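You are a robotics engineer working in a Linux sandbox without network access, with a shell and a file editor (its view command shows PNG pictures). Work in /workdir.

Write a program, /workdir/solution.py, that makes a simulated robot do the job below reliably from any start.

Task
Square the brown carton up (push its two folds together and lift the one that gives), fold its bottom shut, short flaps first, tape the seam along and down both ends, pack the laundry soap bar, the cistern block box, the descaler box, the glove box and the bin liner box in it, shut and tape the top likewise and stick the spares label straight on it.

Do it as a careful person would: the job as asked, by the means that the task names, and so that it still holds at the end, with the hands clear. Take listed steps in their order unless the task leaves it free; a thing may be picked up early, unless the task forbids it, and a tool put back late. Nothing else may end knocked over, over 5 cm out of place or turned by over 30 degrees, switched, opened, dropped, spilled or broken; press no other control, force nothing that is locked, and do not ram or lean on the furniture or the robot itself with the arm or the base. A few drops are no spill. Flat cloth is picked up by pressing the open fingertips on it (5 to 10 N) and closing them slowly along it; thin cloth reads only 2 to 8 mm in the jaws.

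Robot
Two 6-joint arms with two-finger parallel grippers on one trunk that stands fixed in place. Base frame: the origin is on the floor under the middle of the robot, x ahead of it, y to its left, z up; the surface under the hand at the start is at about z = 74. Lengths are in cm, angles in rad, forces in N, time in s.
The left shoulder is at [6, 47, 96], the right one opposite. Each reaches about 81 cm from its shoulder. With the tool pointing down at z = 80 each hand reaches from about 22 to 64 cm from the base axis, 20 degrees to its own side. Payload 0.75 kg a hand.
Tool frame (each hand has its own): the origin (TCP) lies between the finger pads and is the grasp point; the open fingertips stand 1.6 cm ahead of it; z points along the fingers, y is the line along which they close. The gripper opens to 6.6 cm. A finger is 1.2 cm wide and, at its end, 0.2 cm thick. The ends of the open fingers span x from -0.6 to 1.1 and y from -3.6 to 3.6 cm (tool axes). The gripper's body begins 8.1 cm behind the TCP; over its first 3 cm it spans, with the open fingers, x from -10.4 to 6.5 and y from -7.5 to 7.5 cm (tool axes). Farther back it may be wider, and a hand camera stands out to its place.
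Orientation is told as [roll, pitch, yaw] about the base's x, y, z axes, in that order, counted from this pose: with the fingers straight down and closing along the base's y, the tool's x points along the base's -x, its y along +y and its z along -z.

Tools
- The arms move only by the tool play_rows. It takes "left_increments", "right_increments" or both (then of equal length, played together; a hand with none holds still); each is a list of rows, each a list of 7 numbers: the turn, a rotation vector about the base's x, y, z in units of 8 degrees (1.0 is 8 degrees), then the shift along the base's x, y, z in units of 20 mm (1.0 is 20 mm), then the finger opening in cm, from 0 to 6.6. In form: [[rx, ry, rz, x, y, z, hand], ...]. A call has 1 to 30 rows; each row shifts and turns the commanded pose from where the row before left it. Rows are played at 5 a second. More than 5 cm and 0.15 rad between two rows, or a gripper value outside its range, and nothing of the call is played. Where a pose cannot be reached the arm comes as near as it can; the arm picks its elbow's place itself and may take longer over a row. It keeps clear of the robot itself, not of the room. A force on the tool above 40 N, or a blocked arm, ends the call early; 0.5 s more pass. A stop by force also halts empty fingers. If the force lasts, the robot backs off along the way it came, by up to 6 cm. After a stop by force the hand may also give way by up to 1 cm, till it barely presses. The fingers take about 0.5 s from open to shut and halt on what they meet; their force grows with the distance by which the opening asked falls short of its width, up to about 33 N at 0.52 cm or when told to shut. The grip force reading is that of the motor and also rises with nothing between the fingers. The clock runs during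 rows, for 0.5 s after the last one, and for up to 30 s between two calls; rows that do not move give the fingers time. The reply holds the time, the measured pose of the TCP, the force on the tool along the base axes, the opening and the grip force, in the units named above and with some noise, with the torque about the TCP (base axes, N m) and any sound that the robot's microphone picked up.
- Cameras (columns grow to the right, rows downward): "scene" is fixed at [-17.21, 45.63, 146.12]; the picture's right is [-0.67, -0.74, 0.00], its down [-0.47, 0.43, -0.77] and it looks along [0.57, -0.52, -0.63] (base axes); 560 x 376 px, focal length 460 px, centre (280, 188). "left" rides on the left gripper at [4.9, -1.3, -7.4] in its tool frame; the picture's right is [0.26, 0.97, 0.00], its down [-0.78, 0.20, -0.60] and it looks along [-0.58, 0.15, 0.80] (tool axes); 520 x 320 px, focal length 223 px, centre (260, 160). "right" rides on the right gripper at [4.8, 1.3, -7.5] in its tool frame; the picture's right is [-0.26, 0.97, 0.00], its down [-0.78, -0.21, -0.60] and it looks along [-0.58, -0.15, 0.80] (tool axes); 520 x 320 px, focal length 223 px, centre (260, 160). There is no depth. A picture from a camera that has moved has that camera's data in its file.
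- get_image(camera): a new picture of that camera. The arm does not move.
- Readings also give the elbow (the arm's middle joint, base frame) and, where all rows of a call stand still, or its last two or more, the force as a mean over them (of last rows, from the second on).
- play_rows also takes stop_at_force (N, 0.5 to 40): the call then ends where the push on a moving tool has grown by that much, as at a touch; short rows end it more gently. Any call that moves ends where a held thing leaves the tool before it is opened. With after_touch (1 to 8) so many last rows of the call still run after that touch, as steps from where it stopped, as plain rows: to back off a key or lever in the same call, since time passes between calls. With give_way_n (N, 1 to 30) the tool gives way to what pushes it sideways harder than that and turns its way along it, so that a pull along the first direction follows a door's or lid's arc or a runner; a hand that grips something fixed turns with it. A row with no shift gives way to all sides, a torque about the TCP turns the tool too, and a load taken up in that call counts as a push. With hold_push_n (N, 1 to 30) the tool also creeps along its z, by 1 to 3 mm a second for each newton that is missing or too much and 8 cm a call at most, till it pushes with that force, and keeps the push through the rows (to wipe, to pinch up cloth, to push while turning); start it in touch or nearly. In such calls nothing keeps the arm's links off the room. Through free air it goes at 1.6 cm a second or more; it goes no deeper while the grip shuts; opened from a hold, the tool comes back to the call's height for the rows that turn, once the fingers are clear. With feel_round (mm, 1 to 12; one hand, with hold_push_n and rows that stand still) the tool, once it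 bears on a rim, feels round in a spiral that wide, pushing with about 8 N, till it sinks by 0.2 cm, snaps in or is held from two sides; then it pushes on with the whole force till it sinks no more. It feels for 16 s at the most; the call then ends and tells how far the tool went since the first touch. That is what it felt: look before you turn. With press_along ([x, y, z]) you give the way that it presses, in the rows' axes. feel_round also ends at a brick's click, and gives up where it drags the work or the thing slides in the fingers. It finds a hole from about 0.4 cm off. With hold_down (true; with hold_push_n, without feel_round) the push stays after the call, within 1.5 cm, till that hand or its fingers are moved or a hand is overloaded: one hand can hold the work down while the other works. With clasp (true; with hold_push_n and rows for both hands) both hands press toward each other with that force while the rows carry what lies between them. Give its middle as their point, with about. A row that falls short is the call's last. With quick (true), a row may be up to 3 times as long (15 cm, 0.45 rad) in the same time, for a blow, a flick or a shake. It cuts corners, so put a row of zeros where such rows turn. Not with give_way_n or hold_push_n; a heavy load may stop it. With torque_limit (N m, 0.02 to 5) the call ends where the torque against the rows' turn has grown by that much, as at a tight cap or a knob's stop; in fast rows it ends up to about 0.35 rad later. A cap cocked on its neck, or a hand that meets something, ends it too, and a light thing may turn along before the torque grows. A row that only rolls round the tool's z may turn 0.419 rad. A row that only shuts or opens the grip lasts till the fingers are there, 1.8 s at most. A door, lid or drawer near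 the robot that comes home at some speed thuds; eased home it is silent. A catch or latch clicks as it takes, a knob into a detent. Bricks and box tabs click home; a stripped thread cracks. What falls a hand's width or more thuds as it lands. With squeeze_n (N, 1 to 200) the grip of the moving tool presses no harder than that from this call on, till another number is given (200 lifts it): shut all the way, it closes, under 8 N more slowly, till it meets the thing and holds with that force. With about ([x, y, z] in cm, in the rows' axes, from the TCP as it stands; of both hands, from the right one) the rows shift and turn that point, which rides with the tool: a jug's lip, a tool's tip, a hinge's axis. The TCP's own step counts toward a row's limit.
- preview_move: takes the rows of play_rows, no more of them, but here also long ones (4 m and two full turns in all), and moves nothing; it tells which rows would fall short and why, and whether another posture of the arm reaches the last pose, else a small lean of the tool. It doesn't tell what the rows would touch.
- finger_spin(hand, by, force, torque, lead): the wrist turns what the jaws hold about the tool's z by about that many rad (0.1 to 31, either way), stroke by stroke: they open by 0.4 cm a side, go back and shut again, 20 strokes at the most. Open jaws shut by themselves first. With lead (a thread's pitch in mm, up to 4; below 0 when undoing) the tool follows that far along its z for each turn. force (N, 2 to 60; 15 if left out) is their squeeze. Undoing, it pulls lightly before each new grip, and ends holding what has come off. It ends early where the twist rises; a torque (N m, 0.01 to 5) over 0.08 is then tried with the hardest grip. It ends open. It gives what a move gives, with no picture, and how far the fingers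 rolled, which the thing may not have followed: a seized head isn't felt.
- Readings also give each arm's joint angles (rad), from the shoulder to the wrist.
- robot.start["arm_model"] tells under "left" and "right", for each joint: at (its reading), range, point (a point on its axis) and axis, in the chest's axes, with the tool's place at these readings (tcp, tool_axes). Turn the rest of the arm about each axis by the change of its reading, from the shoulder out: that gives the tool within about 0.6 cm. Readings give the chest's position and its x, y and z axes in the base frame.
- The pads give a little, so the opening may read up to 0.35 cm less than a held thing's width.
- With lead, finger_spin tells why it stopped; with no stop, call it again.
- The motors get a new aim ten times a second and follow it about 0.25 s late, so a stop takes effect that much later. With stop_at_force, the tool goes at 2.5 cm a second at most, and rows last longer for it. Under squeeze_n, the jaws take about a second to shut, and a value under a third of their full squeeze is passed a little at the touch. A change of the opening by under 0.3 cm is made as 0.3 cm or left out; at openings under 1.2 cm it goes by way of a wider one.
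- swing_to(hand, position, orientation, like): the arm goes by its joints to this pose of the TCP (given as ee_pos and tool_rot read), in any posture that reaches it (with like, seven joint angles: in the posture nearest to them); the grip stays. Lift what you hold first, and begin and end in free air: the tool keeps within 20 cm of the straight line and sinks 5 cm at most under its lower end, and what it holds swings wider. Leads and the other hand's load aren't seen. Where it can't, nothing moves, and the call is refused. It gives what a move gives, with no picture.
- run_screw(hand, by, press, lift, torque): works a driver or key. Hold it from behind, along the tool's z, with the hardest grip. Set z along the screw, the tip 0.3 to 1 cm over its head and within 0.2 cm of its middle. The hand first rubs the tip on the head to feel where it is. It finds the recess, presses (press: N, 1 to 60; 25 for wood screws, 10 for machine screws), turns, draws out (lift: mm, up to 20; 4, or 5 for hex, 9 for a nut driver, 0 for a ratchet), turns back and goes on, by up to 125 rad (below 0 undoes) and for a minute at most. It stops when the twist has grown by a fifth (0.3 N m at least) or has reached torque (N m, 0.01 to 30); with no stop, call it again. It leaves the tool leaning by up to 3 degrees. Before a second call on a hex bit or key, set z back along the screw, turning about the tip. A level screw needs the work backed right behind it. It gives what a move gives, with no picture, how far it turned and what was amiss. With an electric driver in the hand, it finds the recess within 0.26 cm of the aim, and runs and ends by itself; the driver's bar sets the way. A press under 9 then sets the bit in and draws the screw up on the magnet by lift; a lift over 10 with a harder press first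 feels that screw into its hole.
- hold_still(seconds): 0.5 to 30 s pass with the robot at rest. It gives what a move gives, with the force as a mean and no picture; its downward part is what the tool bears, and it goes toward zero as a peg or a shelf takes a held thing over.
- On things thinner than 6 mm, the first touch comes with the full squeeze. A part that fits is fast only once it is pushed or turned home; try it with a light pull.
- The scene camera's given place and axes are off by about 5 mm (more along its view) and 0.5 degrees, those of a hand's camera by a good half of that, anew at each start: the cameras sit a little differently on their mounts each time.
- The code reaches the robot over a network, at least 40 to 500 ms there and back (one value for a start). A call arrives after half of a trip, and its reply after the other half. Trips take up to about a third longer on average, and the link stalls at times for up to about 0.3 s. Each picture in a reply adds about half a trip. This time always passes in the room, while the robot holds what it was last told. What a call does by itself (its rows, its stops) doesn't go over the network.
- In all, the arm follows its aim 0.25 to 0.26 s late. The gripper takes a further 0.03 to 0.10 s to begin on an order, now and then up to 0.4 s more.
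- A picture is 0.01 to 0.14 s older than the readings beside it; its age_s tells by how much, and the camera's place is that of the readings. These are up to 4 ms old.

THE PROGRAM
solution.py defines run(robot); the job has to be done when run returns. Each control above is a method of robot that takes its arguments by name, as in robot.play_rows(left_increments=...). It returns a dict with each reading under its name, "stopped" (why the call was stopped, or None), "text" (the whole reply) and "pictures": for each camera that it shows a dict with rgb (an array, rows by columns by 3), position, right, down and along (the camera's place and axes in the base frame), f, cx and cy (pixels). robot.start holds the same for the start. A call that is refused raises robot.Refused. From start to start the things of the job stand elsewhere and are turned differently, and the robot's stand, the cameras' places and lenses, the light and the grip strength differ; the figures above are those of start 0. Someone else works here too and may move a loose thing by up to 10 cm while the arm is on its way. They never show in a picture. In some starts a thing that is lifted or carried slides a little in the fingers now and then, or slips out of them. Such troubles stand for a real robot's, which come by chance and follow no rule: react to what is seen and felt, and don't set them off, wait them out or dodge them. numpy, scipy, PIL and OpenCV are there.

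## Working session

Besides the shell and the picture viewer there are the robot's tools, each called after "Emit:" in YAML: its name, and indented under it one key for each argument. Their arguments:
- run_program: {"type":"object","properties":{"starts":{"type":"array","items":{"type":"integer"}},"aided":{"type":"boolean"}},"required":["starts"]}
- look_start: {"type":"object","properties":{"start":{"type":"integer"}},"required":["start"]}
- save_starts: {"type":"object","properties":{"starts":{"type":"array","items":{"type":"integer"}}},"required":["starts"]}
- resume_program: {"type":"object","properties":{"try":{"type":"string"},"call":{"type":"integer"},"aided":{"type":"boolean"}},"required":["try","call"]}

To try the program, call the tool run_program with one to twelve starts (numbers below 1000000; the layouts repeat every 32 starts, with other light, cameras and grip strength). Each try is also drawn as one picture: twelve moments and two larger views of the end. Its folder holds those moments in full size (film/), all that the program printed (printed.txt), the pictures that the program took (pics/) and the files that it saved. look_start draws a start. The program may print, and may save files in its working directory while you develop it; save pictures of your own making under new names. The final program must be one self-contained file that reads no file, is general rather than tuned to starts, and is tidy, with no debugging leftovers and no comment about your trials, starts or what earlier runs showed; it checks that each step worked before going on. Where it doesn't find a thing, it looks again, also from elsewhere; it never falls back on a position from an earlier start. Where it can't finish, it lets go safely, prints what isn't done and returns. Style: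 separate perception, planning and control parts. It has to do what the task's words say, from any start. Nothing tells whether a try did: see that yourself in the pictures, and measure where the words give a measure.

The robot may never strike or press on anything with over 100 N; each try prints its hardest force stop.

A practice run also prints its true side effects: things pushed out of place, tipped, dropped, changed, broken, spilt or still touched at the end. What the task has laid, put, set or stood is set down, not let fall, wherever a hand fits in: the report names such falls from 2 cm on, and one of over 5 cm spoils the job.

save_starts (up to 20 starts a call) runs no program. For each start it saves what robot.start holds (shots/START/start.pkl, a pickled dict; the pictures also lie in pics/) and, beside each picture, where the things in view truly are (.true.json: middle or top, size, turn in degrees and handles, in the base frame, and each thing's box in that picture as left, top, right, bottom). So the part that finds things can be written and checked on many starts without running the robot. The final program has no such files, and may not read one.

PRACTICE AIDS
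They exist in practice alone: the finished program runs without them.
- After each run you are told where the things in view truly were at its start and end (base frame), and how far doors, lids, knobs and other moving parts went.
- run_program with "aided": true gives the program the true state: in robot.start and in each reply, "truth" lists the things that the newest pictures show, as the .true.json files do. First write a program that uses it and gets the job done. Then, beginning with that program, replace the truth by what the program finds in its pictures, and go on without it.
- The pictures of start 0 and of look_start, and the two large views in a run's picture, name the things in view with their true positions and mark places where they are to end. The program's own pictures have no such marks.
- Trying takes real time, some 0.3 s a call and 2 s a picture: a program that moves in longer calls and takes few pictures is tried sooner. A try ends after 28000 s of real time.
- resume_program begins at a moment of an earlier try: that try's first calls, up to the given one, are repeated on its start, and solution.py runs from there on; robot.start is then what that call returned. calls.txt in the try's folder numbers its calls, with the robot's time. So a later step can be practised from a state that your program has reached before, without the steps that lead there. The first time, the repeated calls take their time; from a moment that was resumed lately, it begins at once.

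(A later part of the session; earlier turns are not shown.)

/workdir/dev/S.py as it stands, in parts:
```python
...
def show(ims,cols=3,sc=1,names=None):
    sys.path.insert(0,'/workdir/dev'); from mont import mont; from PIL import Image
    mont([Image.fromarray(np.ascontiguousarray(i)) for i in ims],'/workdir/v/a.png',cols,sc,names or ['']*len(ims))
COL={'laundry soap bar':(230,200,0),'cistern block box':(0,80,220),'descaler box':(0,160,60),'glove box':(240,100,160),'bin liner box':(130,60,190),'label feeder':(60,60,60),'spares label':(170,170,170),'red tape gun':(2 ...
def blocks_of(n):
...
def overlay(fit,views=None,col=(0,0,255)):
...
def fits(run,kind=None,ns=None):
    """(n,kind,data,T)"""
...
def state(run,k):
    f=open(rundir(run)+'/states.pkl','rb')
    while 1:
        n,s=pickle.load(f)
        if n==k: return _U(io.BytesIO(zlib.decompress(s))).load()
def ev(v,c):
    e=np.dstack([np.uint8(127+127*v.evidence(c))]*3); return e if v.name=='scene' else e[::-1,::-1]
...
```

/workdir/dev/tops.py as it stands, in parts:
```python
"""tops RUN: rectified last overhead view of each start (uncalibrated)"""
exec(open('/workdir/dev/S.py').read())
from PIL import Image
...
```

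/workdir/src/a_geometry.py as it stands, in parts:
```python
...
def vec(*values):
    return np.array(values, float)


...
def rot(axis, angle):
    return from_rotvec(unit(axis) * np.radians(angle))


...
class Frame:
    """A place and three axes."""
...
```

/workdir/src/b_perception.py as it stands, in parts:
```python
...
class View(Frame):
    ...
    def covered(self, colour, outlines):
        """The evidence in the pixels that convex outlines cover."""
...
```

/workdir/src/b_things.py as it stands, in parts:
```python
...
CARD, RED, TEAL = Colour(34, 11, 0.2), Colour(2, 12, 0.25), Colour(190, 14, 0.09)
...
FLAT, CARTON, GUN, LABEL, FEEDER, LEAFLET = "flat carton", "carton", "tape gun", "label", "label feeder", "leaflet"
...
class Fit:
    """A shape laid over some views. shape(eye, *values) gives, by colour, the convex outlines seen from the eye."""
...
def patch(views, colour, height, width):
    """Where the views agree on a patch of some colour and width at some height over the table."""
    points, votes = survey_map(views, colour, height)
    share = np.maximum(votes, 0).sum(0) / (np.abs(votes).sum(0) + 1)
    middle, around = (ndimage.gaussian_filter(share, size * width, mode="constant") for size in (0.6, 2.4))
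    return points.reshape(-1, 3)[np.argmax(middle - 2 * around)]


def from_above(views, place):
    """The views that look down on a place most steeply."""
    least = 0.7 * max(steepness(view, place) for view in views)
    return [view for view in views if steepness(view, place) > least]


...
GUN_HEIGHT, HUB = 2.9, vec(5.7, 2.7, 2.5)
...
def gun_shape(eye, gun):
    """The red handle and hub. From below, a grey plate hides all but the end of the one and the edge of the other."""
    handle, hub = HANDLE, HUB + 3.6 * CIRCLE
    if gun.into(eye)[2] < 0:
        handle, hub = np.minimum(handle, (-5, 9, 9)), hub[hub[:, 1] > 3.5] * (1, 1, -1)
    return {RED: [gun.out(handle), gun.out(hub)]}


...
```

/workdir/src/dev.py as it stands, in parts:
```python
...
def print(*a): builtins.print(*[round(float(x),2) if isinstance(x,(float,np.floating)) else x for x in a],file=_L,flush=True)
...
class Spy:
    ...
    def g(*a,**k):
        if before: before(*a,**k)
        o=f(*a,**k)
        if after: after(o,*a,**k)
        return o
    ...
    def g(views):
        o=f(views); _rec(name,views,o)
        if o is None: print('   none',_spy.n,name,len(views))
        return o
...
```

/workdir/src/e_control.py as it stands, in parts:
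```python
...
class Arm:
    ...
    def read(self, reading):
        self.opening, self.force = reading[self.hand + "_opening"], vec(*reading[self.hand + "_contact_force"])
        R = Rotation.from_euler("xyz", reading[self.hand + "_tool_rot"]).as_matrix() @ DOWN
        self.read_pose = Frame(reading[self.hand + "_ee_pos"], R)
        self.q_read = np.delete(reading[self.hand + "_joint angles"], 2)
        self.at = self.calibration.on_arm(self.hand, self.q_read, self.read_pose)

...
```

```bash
cd /workdir; head -2 runs/151_start109/log.txt | cut -c1-250; head -2 runs/148_start77/log.txt | cut -c1-250; export OMP_NUM_THREADS=1; cat > /tmp/t.py <<'E'
exec(open('/workdir/dev/S.py').read())
J,T=state('151_start109',169); print(J.places[GUN].p,J.places[GUN].yaw,J.places[GUN].R[2,2],T['red tape gun'])
for n,k,(V,o),T in fits('151_start109','tape gun'):
    if n>330: break
    print(n,len(V),o and (o.p,round(o.yaw),round(o.R[2,2])),T['red tape gun']['centre'],T['red tape gun']['yaw'],T['red tape gun']['tilt'])
    if n<60:
        place = patch(V, RED, GUN_HEIGHT + HUB[2], 7); W=from_above(V,place); g=T['red tape gun']; R=rot(Z,g['yaw']); t=Frame(g['handles'][0]+R@vec(7.25,0,0),R)
        f=Fit(lambda eye:gun_shape(eye,t),W,()); print(place,f.support,f.score); f2=Fit(lambda eye:gun_shape(eye,o),W,()); print(f2.support,f2.score)
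        W=[v for v in W if len(v.covered(RED,gun_shape(v.p,t)[RED]))][:4]
        show(overlay(f,W)+[ev(v,RED) for v in W],4,.6)
E
python3 /tmp/t.py
```

```text
0 STEP 0
   edge 29.8 lea(83.7 -4.1 8) fla(43.3 -8.6 -94)e(0.3 0.0 1) tap(56.9 -45.7 0)e(1.2 3.5 20) lab(65.6 27.3 -9)e(0.6 0.4 -2)
0 STEP 0
   edge 29.2 lea(83.6 -4.5 8) fla(43.1 -8.6 -94)e(0.1 0.0 1) tap(56.0 -49.0 -20)e(0.3 0.2 0) lab(65.4 27.4 -8)e(0.4 0.5 -1)
[ 56.94 -45.67  76.9 ] 0.4046731514822443 -0.9975640502598242 {'name': 'red tape gun', 'centre': [58.3, -48.2, 76.9], 'size': [30.7, 12.5, 5.8], 'yaw': -20.0, 'tilt': 0, 'foot_top_z': [74.0, 79.8], 'handles': [[48.9, -46.7, 76.9]], 'n': 120}
52 21 (array([ 56.94, -45.67,  76.9 ]), 0, -1) [58.3, -48.2, 76.9] -20.0 0
[ 48.  -46.5  79.4] 0.9055401662049861 5518.362833974376
0.8243207596940121 2346.4092539149406
208 3 (array([ 56.06, -48.99,  76.9 ]), -20, 1) [58.3, -48.2, 76.9] -20.0 0
231 3 (array([ 56.68, -46.25,  76.9 ]), -1, 1) [58.5, -44.7, 76.9] -1.0 0
244 3 (array([ 56.67, -46.24,  76.9 ]), -1, 1) [58.5, -44.7, 76.9] -1.0 0
267 3 (array([ 56.65, -46.37,  76.9 ]), -3, 1) [58.6, -44.9, 76.9] -3.0 0
280 3 (array([ 56.65, -46.34,  76.9 ]), -3, 1) [58.6, -44.9, 76.9] -3.0 0
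303 3 (array([ 56.99, -46.43,  76.9 ]), -2, 1) [58.9, -45.0, 76.9] -2.0 0
316 3 (array([ 57.  , -46.44,  76.9 ]), -2, 1) [58.9, -45.0, 76.9] -2.0 0
```

View /workdir/v/a.png

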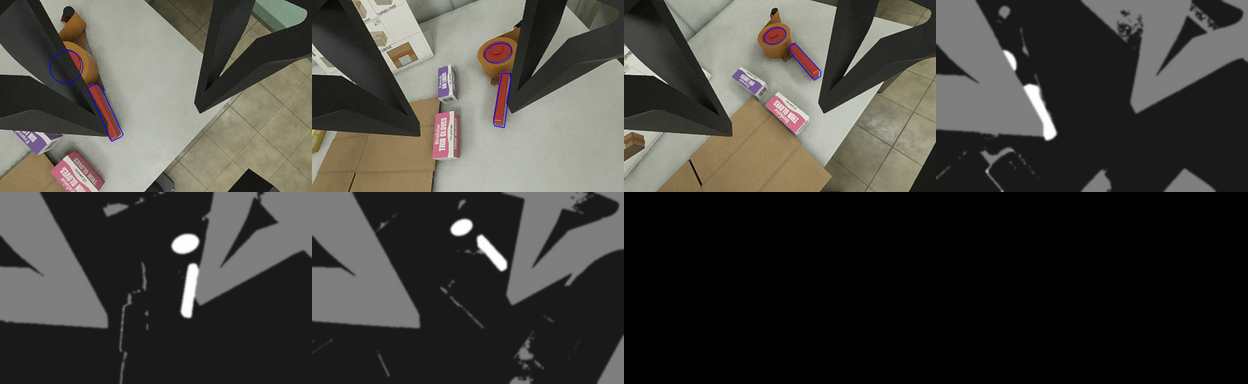

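```bash
cd /workdir && export OMP_NUM_THREADS=1; cat dev/slips.py; cat > /tmp/t.py <<'E'
exec(open('/workdir/dev/S.py').read())
ims=[]
for run,n0 in (('151_start111',257),('151_start109',735),('134_start52',0)):
    L=[x for x in fits(run,'tape gun') if x[0]>=n0]; n,k,(V,o),T=L[0] if n0 else L[-1]
    print(run,n,T['red tape gun']); ims+=[v.rgb if v.name=='scene' else v.rgb[::-1,::-1] for v in V[-3:]]
show(ims,3,.8)
E
python3 /tmp/t.py; sed -n '/^def holding/,/^Roll = /p' src/d_plan.py
```

```text
exec(open('/workdir/dev/S.py').read())
import re
for d in sorted(glob.glob('runs/1[0-9][0-9]_*')):
    if int(d[5:8])<int(sys.argv[1]) or not os.path.exists(d+'/log.txt'): continue
    L=open(d+'/log.txt').read()
    if not L.strip(): continue
    try: off=int(L.split()[0])
    except: continue
    ms=list(re.finditer(r'! (\d+) .*(left the tool|leaves the tool|no longer|slipped|held thing)',L))
    if not ms: continue
    R=replies(d[5:])
    for m in ms:
        n=int(m[1]); prev=re.findall(r'^\d+ ([a-z_]+.*)$',L[:m.start()],re.M)[-1]
        h='left' if '(left' in m[0] else 'right'
        g=[t for r in R[n-off:n-off+25] for t in r.get('truth') or [] if t['name']=='red tape gun']
        print(d[5:],n,prev,h[0],'t',R[n-off]['clock'],vec(*R[n-off-1][h+'_ee_pos']).round(),vec(*R[n-off][h+'_ee_pos']).round(),(g[-1]['centre'],g[-1]['tilt']) if g and 'gun' in prev or 'tape' in prev else '')
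151_start111 257 {'name': 'red tape gun', 'centre': [55.9, -21.3, 80.2], 'size': [30.7, 12.5, 5.8], 'yaw': -167.0, 'tilt': 90, 'foot_top_z': [74.0, 86.5], 'handles': [[65.0, -19.2, 82.0]], 'n': 257}
151_start109 735 {'name': 'red tape gun', 'centre': [48.7, -44.3, 78.9], 'size': [30.7, 12.5, 5.8], 'yaw': -20.0, 'tilt': 90, 'foot_top_z': [67.6, 90.3], 'handles': [[39.9, -41.1, 77.2]], 'n': 735}
134_start52 636 {'name': 'red tape gun', 'centre': [56.0, -24.3, 78.9], 'size': [30.7, 12.5, 5.8], 'yaw': 162.0, 'tilt': 90, 'foot_top_z': [67.6, 90.3], 'handles': [[64.9, -27.2, 77.2]], 'n': 636}
def holding(gun, held, push=np.zeros(3)):
    """The tool's pose that puts the gun, which lies at `held` in the tool's frame, at `gun`."""
    R = gun.R @ held.R.T
    return Pose(gun.p - R @ held.p, R, 0.0, push)


def tipped(gun, pitch, back, rise=0.0):
    """The lying gun tipped up on its nose, which is drawn back."""
    level, R = upright(*gun.p, gun.yaw), rot(Y, pitch)
    return level.frame(Frame(NOSE + (-back, 0, rise) - R @ NOSE, R @ level.R.T @ gun.R))


def gun_raising(gun, held, pitch=65):
    """From lying to steep, with the nose on the table: a level gun would swivel in the jaws, and a swivelled one turns back."""
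    swivel = np.degrees(to_rotvec(held.R @ GUN_IN_TOOL.R.T)[1])
    keys = [(-swivel, 0, 0), (0, pitch, 12 + np.clip(gun.p[0] - 36, 0, 20))]
    return sweep(lambda undone, *key: holding(tipped(gun, *key), slid(held, undone)), keys, 0.8, 0.05)


def gun_lowering(gun, held, q):
    """From hanging over its place, with the joints at q, to lying there: as steep at first as the wrist allows."""
    here = Pose(*forward("right", q)[:2], 0.0)
    paths = [descent(up[-1], 3) + up[-2::-1] for up in (gun_raising(gun, held, pitch) for pitch in (65, 55, 45))]
    return next((path for path in paths if track("right", line(here, path[0]) + path, q)), paths[-1])


def gun_hoisting(gun, along, turn, back):
    """From lying to dangling from fingers that hold it lightly near the end of its handle."""
    def pose_at(*key):
        p = tipped(gun, *key).out(along * X)
        outward = (p - shoulder("right")) * (1, 1, 0)
        lean = np.interp(np.linalg.norm(outward), (33, 58), (0, 40)) * unit(outward) @ gun.R[:, 0]
        R = rot(Z, gun.yaw) @ rot(Y, -lean) @ rot(Z, turn) @ DOWN
        return Pose(p - 0.3 * R[:, 2], R, 0.0)
    return sweep(pose_at, [(0, 0, 0), (88, back, 0), (88, back, 7)], 1.2)


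def gun_turned(gun, angle):
    R = rot(Z, angle) @ gun.R
    return Frame(gun.out(HUB) - R @ HUB, R)


def gun_turn(gun):
    """By how much the lying gun is to be turned about its roll for the wrist to take it in the right posture."""
    def fits(angle):
        path = gun_raising(gun_turned(gun, angle), GUN_IN_TOOL)[::3]
        return any(q[5] > 0 for q in entries("right", path)) and ease("right", path) > 0.04
    least = next(filter(fits, sorted(range(-180, 180, 2), key=abs)), 0)
    return least + 5 * np.sign(least)


def gun_turning(gun, angle):
    grasp = Pose(vec(-3, 0, 0.5), DOWN, 0.0)
    return sweep(lambda a: gun_turned(gun, a).pose(grasp), [(0,), (angle,)], 0.5, 0.05)


def gun_swing():
    """Joint angles by which the hanging gun goes round the outside to the taping posture."""
    poses = [tool_axes(rot(Z, a) @ X, -Z) for a in (-100, 60)]
    return [next(q for q in postures("right", Pose(vec(34, -42, 113) + HAND_LENGTH * R[:, 2], R, 0)) if q[3] < 0)
            for R in poses]


Roll = namedtuple("Roll", "along height lean push_along push_up cant aside twist", defaults=(0,) * 5)
```

View /workdir/v/a.png

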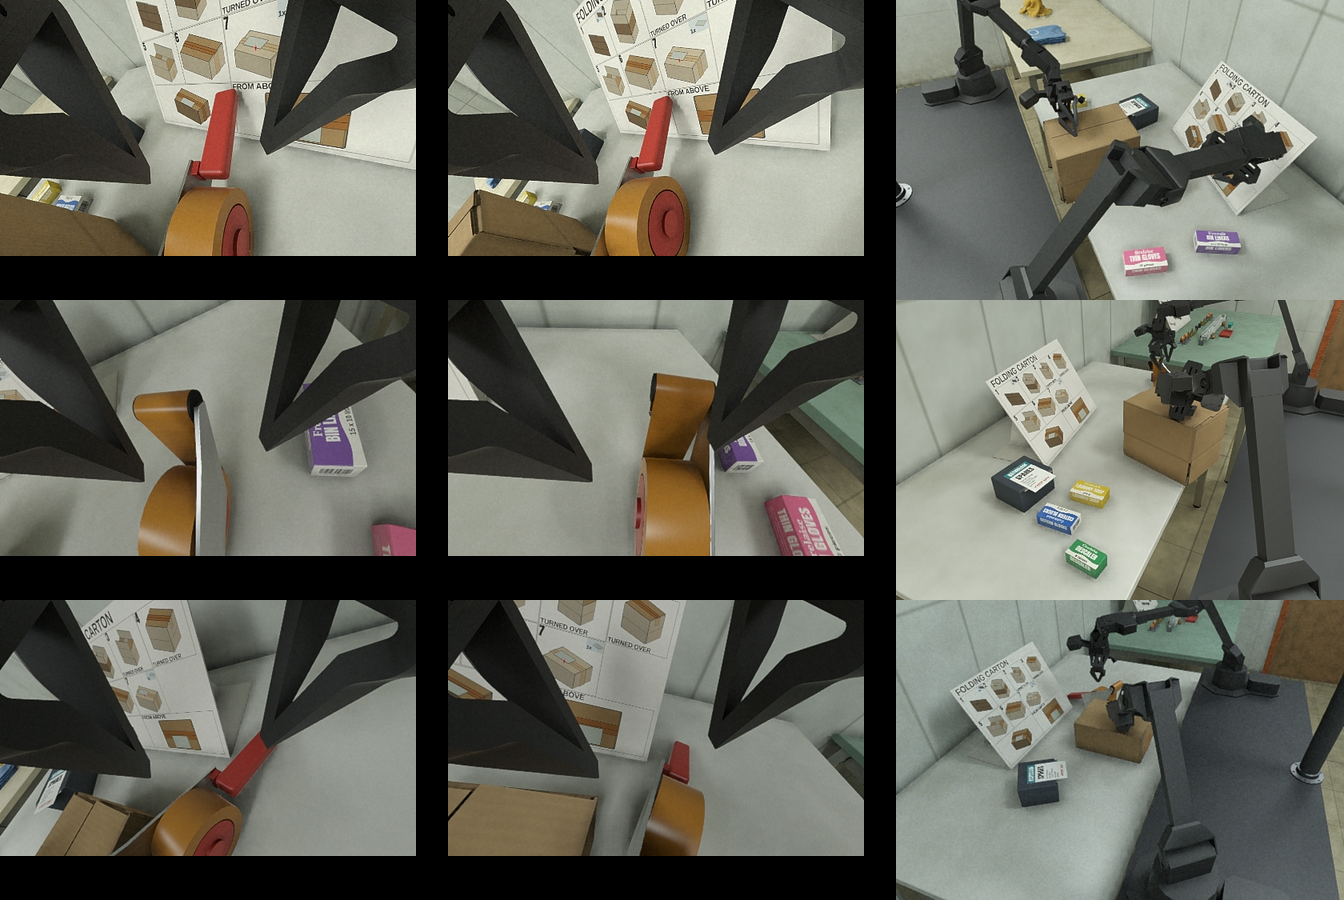

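```bash
cd /workdir && wc -l src/*.py && cat src/b_things.py
```

```text
   308 src/a_geometry.py
   199 src/b_perception.py
   317 src/b_things.py
   132 src/c_travel.py
   492 src/d_plan.py
   121 src/d_site.py
   143 src/dev.py
     6 src/devend.py
   343 src/e_control.py
     5 src/exp.py
   514 src/f_job.py
   221 src/lib0.py
    48 src/x0.py
  2849 total


# ======================================================================
# Perception: things, found by laying their coloured shapes over the pictures
# ======================================================================

TABLE = 74.0
PLATFORM = span((-30, -65, 76.8), (17.7, 65, 83))
CARD, RED, TEAL = Colour(34, 11, 0.2), Colour(2, 12, 0.25), Colour(190, 14, 0.09)
COLOURED, BLACK = Colour(0, 180, 0.13), Colour(0, -1, 0)
PALE = 0.08

Item = namedtuple("Item", "size hand colour")
ITEMS = {"laundry soap bar": Item((9.5, 5.2, 3.4), "left", Colour(54, 11, 0.33)),
         "cistern block box": Item((9.8, 5.0, 3.0), "left", Colour(220, 16, 0.22)),
         "descaler box": Item((8.2, 4.4, 3.6), "left", Colour(145, 25, 0.17)),
         "glove box": Item((10.5, 5.0, 3.8), "right", Colour(332, 18, 0.15)),
         "bin liner box": Item((11.0, 4.4, 4.0), "right", Colour(268, 22, 0.15))}
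FLAT, CARTON, GUN, LABEL, FEEDER, LEAFLET = "flat carton", "carton", "tape gun", "label", "label feeder", "leaflet"
HALF_LENGTH, HALF_WIDTH, WALL, FLAP = 12.2, 8.7, 10.6, 8.3
UPRIGHT = 15
FLAT_SIZE = vec(40.7, 27.7, 1.0)
LABEL_LENGTH, LABEL_WIDTH, FEEDER_HEIGHT = 11.4, 7.6, 7.5


def corners(low, high):
    return np.array(list(product(*zip(low, high))), float)


def grid(frame, xs, ys):
    return frame.out(np.stack(np.meshgrid(xs, ys, [0.0], indexing="ij"), -1)[:, :, 0])


def table_colour(views):
    """What the grey table looks like to one camera."""
    points = grid(upright(0, 0, TABLE, 0), np.arange(24, 56), np.arange(-64, 56))
    seen = np.vstack([view.sample(view.rgb, points).reshape(-1, 3) for view in views])
    seen = seen[seen.min(1) > 0]
    return np.median(seen[seen[:, 2] >= 0.8 * np.percentile(seen[:, 2], 92)], axis=0)


class Fit:
    """A shape laid over some views. shape(eye, *values) gives, by colour, the convex outlines seen from the eye."""

    def __init__(self, shape, views, values):
        self.shape, self.views, self.values = shape, views, vec(*values)
        self.pixels = np.concatenate([view.covered(*part) for view in views for part in shape(view.p, *values).items()])
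        self.score = self.pixels.sum()

    @property
    def support(self):
        """The share of the shape's visible pixels that have its colour; low if hardly any are visible."""
        return np.count_nonzero(self.pixels > 0.2) / (np.count_nonzero(np.abs(self.pixels) > 0.2) + 60)

    def refined(self, steps, fineness=0.05):
        steps = vec(*steps)
        found = optimize.minimize(lambda u: -Fit(self.shape, self.views, self.values + u * steps).score, 0 * steps,
                                  method="Nelder-Mead", options={"initial_simplex": np.eye(len(steps) + 1, len(steps)),
                                                                 "xatol": fineness, "fatol": np.inf})
        return Fit(self.shape, self.views, self.values + found.x * steps)


def best_fit(shape, views, guesses, steps, keep=4):
    def score(fit):
        return fit.score
    rough = sorted((Fit(shape, views, guess) for guess in guesses), key=score)[-keep:]
    return max((fit.refined(steps, 0.15) for fit in rough), key=score).refined(-0.5 * vec(*steps))


def steepness(view, points):
    return (view.p - points)[..., 2] / np.linalg.norm(view.p - points, axis=-1)


def survey_map(views, colour, height):
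    """A grid at some height over the table, and each view's vote for a colour at its points."""
    points = grid(upright(0, 0, TABLE + height, 0), np.arange(12, 84, 0.5), np.arange(-84, 72, 0.5))
    return points, np.array([view.sample(view.evidence(colour), points) * steepness(view, points) ** 3 for view in views])


def patch(views, colour, height, width):
    """Where the views agree on a patch of some colour and width at some height over the table."""
    points, votes = survey_map(views, colour, height)
    share = np.maximum(votes, 0).sum(0) / (np.abs(votes).sum(0) + 1)
    middle, around = (ndimage.gaussian_filter(share, size * width, mode="constant") for size in (0.6, 2.4))
    return points.reshape(-1, 3)[np.argmax(middle - 2 * around)]


def from_above(views, place):
    """The views that look down on a place most steeply."""
    least = 0.7 * max(steepness(view, place) for view in views)
    return [view for view in views if steepness(view, place) > least]


def item_shape(item, saturations, eye, frame):
    """A small box is coloured but for a band along its top and one of its ends. Glare may make it pale."""
    half = vec(*item.size) / 2
    faces = [(Z, (-1, -0.45, 1), (1, 1, 1)), (X, (1, -1, -1), (1, 1, 1)),
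             (Y, (-1, 1, -1), (1, 1, 1)), (-Y, (-1, -1, -1), (1, -1, 1))]
    outlines = [frame.out(half * corners(low, high)) for normal, low, high in faces if frame.into(eye) / half @ normal > 1]
    return {item.colour._replace(saturation=saturation): outlines for saturation in saturations}


def find_item(name, views):
    def lying(x, y, yaw):
        return Block((x, y, TABLE + item.size[2] / 2), rot(Z, yaw), item.size)

    def shape(*saturations):
        return lambda eye, *values: item_shape(item, saturations, eye, lying(*values))
    item = ITEMS[name]
    place = patch(views, item.colour, item.size[2], 5)
    guesses = [(*upright(*place, yaw).out(-0.5 * Y)[:2], yaw) for yaw in range(0, 360, 30)]
    fit = best_fit(shape(PALE, item.colour.saturation), from_above(views, place), guesses, (1, 1, 8), 8)
    vivid = Fit(shape(item.colour.saturation), fit.views, fit.values)
    return lying(*fit.values) if fit.support > 0.45 and vivid.support > 0.2 else None


def area_inside(carton, colour, view):
    """How many square cm of a colour a view shows in the open carton."""
    points = grid(carton, np.arange(-HALF_LENGTH, HALF_LENGTH, 0.5), np.arange(-HALF_WIDTH, HALF_WIDTH, 0.5)) - 1.5 * Z
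    return np.count_nonzero(view.sample(view.evidence(colour), points) > 0.2) / 4


def find_flat(views):
    """The flat carton's frame on the table. Its x points from the fold with the short wall on top to the other one."""
    outline = corners(FLAT_SIZE * (-0.5, -0.5, 0), FLAT_SIZE * (0.5, 0.5, 0.9))
    place = patch(views, CARD, 1, 25)
    views, guesses = from_above(views, place), [(*place[:2], yaw) for yaw in range(0, 180, 15)]
    fit = best_fit(lambda eye, x, y, yaw: {CARD: [upright(x, y, TABLE, yaw).out(outline)]}, views, guesses, (1, 1, 3), 2)
    x, y, yaw = fit.values

    def slits(frame):
        """How much darker than its surroundings the card is where the slits between the flaps would be."""
        points = grid(frame, np.arange(-6.5, -0.4, 0.1), np.r_[-12:-6, 7:13]) + 1.3 * Z
        lines = np.hstack([view.sample(view.hsv[..., 2], points)[:, view.sample(view.evidence(CARD), points[::60]).min(0) > 0]
                           for view in views])
        return np.sum(1 - lines.min(0) / np.median(lines, axis=0)) / (lines.shape[1] + 1)
    return max((upright(x, y, TABLE, yaw + turn) for turn in (0, 180)), key=slits) if fit.support > 0.85 else None


# The gun's frame: origin where the handle begins, x toward the roller, y toward the roll, z up as it lies.
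GUN_HEIGHT, HUB = 2.9, vec(5.7, 2.7, 2.5)
CIRCLE = np.array([(cosd(a), sind(a), 0) for a in range(0, 360, 20)])
HANDLE = corners((-13.1, -1.05, -1.2), (-0.1, 1.05, 1.2))


def gun_shape(eye, gun):
    """The red handle and hub. From below, a grey plate hides all but the end of the one and the edge of the other."""
    handle, hub = HANDLE, HUB + 3.6 * CIRCLE
    if gun.into(eye)[2] < 0:
        handle, hub = np.minimum(handle, (-5, 9, 9)), hub[hub[:, 1] > 3.5] * (1, 1, -1)
    return {RED: [gun.out(handle), gun.out(hub)]}


def find_gun(views):
    """The gun on the table, whichever side is up."""
    def fitted(lie, reddest, support):
        def lying(x, y, yaw):
            return Frame((x, y, TABLE + GUN_HEIGHT), rot(Z, yaw) @ lie)
        guesses = [(*lying(*place[:2], yaw).out(-part)[:2], yaw) for yaw in range(0, 360, 8) for part in reddest]
        fit = best_fit(lambda eye, *values: gun_shape(eye, lying(*values)), from_above(views, place), guesses, (0.8, 0.8, 4))
        return lying(*fit.values) if fit.support > support else None
    place = patch(views, RED, GUN_HEIGHT + HUB[2], 7)
    return fitted(np.eye(3), [HUB], 0.75) or fitted(rot(Y, -4) @ rot(X, 180), [HUB, HUB + 2 * Y, -5 * X, -8 * X], 0.6)


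def label_shape(label, ground):
    """The teal band at the end of the label to which its x points, and a margin of what the label lies on."""
    end, side = LABEL_LENGTH / 2, LABEL_WIDTH / 2
    parts = {TEAL: [((end - 2.3, -side, 0), (end, side, 0))],
             ground: [((-2, way * side, 0), (end, way * (side + 1.6), 0)) for way in (1, -1)]
             + [((end, -side, 0), (end + 2, side, 0))]}
    return {colour: [label.out(corners(*ends)) for ends in outlines] for colour, outlines in parts.items()}


def band_shape(eye, label):
    return {TEAL: label_shape(label, BLACK)[TEAL]}


def find_label(views, height=FEEDER_HEIGHT, ground=BLACK):
    def lying(x, y, yaw):
        return upright(*vec(x, y, TABLE + height) - rot(Z, yaw) @ X * (LABEL_LENGTH / 2 - 1.15), yaw)
    place = patch(views, TEAL, height, 3)
    views, guesses = from_above(views, place), [(*place[:2], yaw) for yaw in range(-72, 73, 12)]
    label = lying(*best_fit(lambda eye, *values: label_shape(lying(*values), ground), views, guesses, (0.8, 0.8, 4)).values)
    return label if Fit(lambda eye: band_shape(eye, label), views, ()).support > 0.3 else None


SHAPES = {GUN: gun_shape, LABEL: lambda eye, label: label_shape(label, BLACK),
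          **{name: partial(item_shape, item, [0.55 * item.colour.saturation]) for name, item in ITEMS.items()}}


def find_near(shape, frame, views):
    """Where exactly a thing lies, if it still lies about at a frame."""
    fit = best_fit(lambda eye, *values: shape(eye, frame.moved(*values)), views, [(0, 0, 0)], (0.8, 0.8, 4))
    found = frame.moved(*fit.values)
    return found if fit.support > 0.5 and alike(frame, found, 1.3, 7) else None


def slid(held, swivel, x=0.0, z=0.0, roll=0.0):
    """A frame in the tool's frame after it has moved between the pads. To roll, it has to prise them apart."""
    R = rot(Z, roll) @ rot(Y, swivel)
    return Frame(vec(x, 0, z) + Z - R @ Z, R).frame(held)


def find_held(shape, tool, held, views, support):
    """Where a thing lies in the tool's frame that lay at `held` in it."""
    guesses, steps = [(angle, 0, 0) for angle in (-30, -15, 0, 15, 30)], (4, 0.5, 0.5)
    fit = best_fit(lambda eye, *values: shape(eye, tool.frame(slid(held, *values))), views, guesses, steps, 2)
    return slid(held, *fit.refined(steps).values) if fit.support > support else None


def find_leaflet(spots):
    """The leaning sheet on which most of the spots beyond the things lie, as a thick block."""
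    spots = spots[span((50, -70, TABLE + 3), (98, 40, TABLE + 30)).distance(spots) < 0]

    def on_sheet(R):
        depths = spots @ R[:, 0]
        counts, edges = np.histogram(depths, np.arange(-60, 120, 0.5))
        return spots[np.abs(depths - edges[np.convolve(counts, (1, 1)).argmax()]) < 0.5] @ R
    R = max((rot(Z, yaw) @ rot(Y, lean) for yaw in range(-40, 41) for lean in range(20, 41, 2)), key=lambda R: len(on_sheet(R)))
    if len(on_sheet(R)) < 40:
        return None
    low, high = np.percentile(on_sheet(R), (1.5, 98.5), axis=0) + ((0, -7, -6), (10, 3, 1))
    return Block(R @ (low + high) / 2, R, high - low)


def find_table(views):
    """The space over the grey table top."""
    points, votes = survey_map(views, COLOURED, 0)
    grey = points[votes.sum(0) < -0.7 * np.abs(votes).sum(0) - 0.05]

    def edge(inward, low, high):
        counts, places = np.histogram(grey @ inward, np.arange(low, high, 0.5) + 0.25)
        return places[np.convolve(counts, (1, 1, 1, -1, -1, -1), "valid").argmax() + 3]
    return span((edge(X, 14, 38), edge(Y, -90, -58), 0), (100, -edge(-Y, -78, -44), 2 * TABLE))


class Carton(Frame):
    """The erected carton: the middle of its walls, with x along the long ones and z toward the flaps to be worked on.

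    `flaps` are the angles by which the near, far, right and left one are folded in;
    `skirt` is how far open flaps stand out at the other end.
    """

    def __init__(self, p, R, skirt, flaps=(0, 0, 0, 0), shear=0.0):
        super().__init__(p, R)
        self.skirt, self.flaps, self.shear = skirt, vec(*flaps), shear
        self.rim, self.across = Frame(self.out(WALL / 2 * Z), R), rot(Z, shear) @ Y

    def outlines(self):
        along, across = (HALF_LENGTH + 0.15) * X, (HALF_WIDTH + 0.15) * self.across
        parts = [corners((-1, -1, -WALL - self.skirt), (1, 1, 0.2)) @ (along, across, Z)]
        for middle, half, angle in zip((-along, along, -across, across), (across, across, along, along), self.flaps):
            flap = (FLAP + 0.2) * (Z * cosd(angle) - unit(middle) * sind(angle))
            parts.append(corners((1, -0.97, 0), (1, 0.97, 1)) @ (middle, half, flap))
        return [self.rim.out(part) for part in parts]

    @property
    def bulk(self):
        points = self.into(np.vstack(self.outlines()))
        return self.block(span(points.min(0), points.max(0)))


def varied(carton, x, y, yaw, shear, *long_flaps):
    """The carton moved, sheared and with its long flaps turned. Any flap that is folded in keeps it nearly square."""
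    play = 3 if carton.skirt < 1 or carton.flaps[0] > UPRIGHT else 40
    flaps = (*carton.flaps[:2], *np.minimum(long_flaps or carton.flaps[2:], 90))
    return Carton(carton.p + (x, y, 0), rot(Z, yaw) @ carton.R, carton.skirt, flaps, np.clip(shear, -play, play))


def floor_ignored(view, near_edge):
    """The wooden floor, which shows before the table's near edge, looks like card."""
    pixels = np.dstack(np.indices(view.rgb.shape[:2])[::-1])
    past_edge = view.rays(pixels) @ np.cross(vec(near_edge + 1, 0, TABLE) - view.p, Y) > 0
    other = copy(view)
    other.known = {CARD: np.minimum(view.evidence(CARD), past_edge)}
    return other


def find_carton(guesses, views):
    """The carton, standing on the same side as the one of some guesses that fits best."""
    def rough(guess):
        places = [(x, y, 0, guess.shear) for x, y in product((-8, 0, 8), repeat=2)]
        return best_fit(lambda eye, *values: {CARD: varied(guess, *values).outlines()}, views, places, (2, 2, 5, 5), 2)
    fit, guess = max(((rough(guess), guess) for guess in guesses), key=lambda pair: pair[0].score)
    fit = Fit(fit.shape, views, (*fit.values, *guess.flaps[2:])).refined((0.5, 0.5, 2, 3, -6, -6))
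    return varied(guess, *fit.values) if fit.support > 0.8 else None


class World:
    """What is known of the table, and a frame for each thing that stands on it."""

    BULK = {GUN: [span((-13.3, -1.1, -1.2), (0, 1.1, 1.2)), span((0, -2.7, -2.9), (11.1, 8.1, 2.9)),
                  span((11, -4.5, -2.9), (17.4, 0, 2.9))],
            FEEDER: [span((-3.4, -6, -FEEDER_HEIGHT), (8.4, 6, 0))],
            LABEL: [span((-LABEL_LENGTH / 2, -LABEL_WIDTH / 2, -0.3), (0, LABEL_WIDTH / 2, 0.1))],
            FLAT: [span(FLAT_SIZE * (-0.5, -0.5, 0), FLAT_SIZE * (0.5, 0.5, 1.3))]}

    def __init__(self):
        self.table = None
        self.things = {"unseen things": span((15, -80, 60), (90, 80, 84)), "unseen leaflet": span((60, -55, 60), (90, 12, 102))}

    def bulk(self, name, frame=None):
        frame = frame or self.things[name]
        if name in self.BULK:
            return [frame.block(part) for part in self.BULK[name]]
        return [frame.bulk if name == CARTON else frame]

    def obstacles(self, ignore=()):
        return [PLATFORM] + [block for name in self.things if name not in ignore for block in self.bulk(name)]

    def on_table(self, points, margin):
        return self.table.distance(points).max() < -margin

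    @property
    def near_edge(self):
        return self.table.p[0] - self.table.size[0] / 2
```

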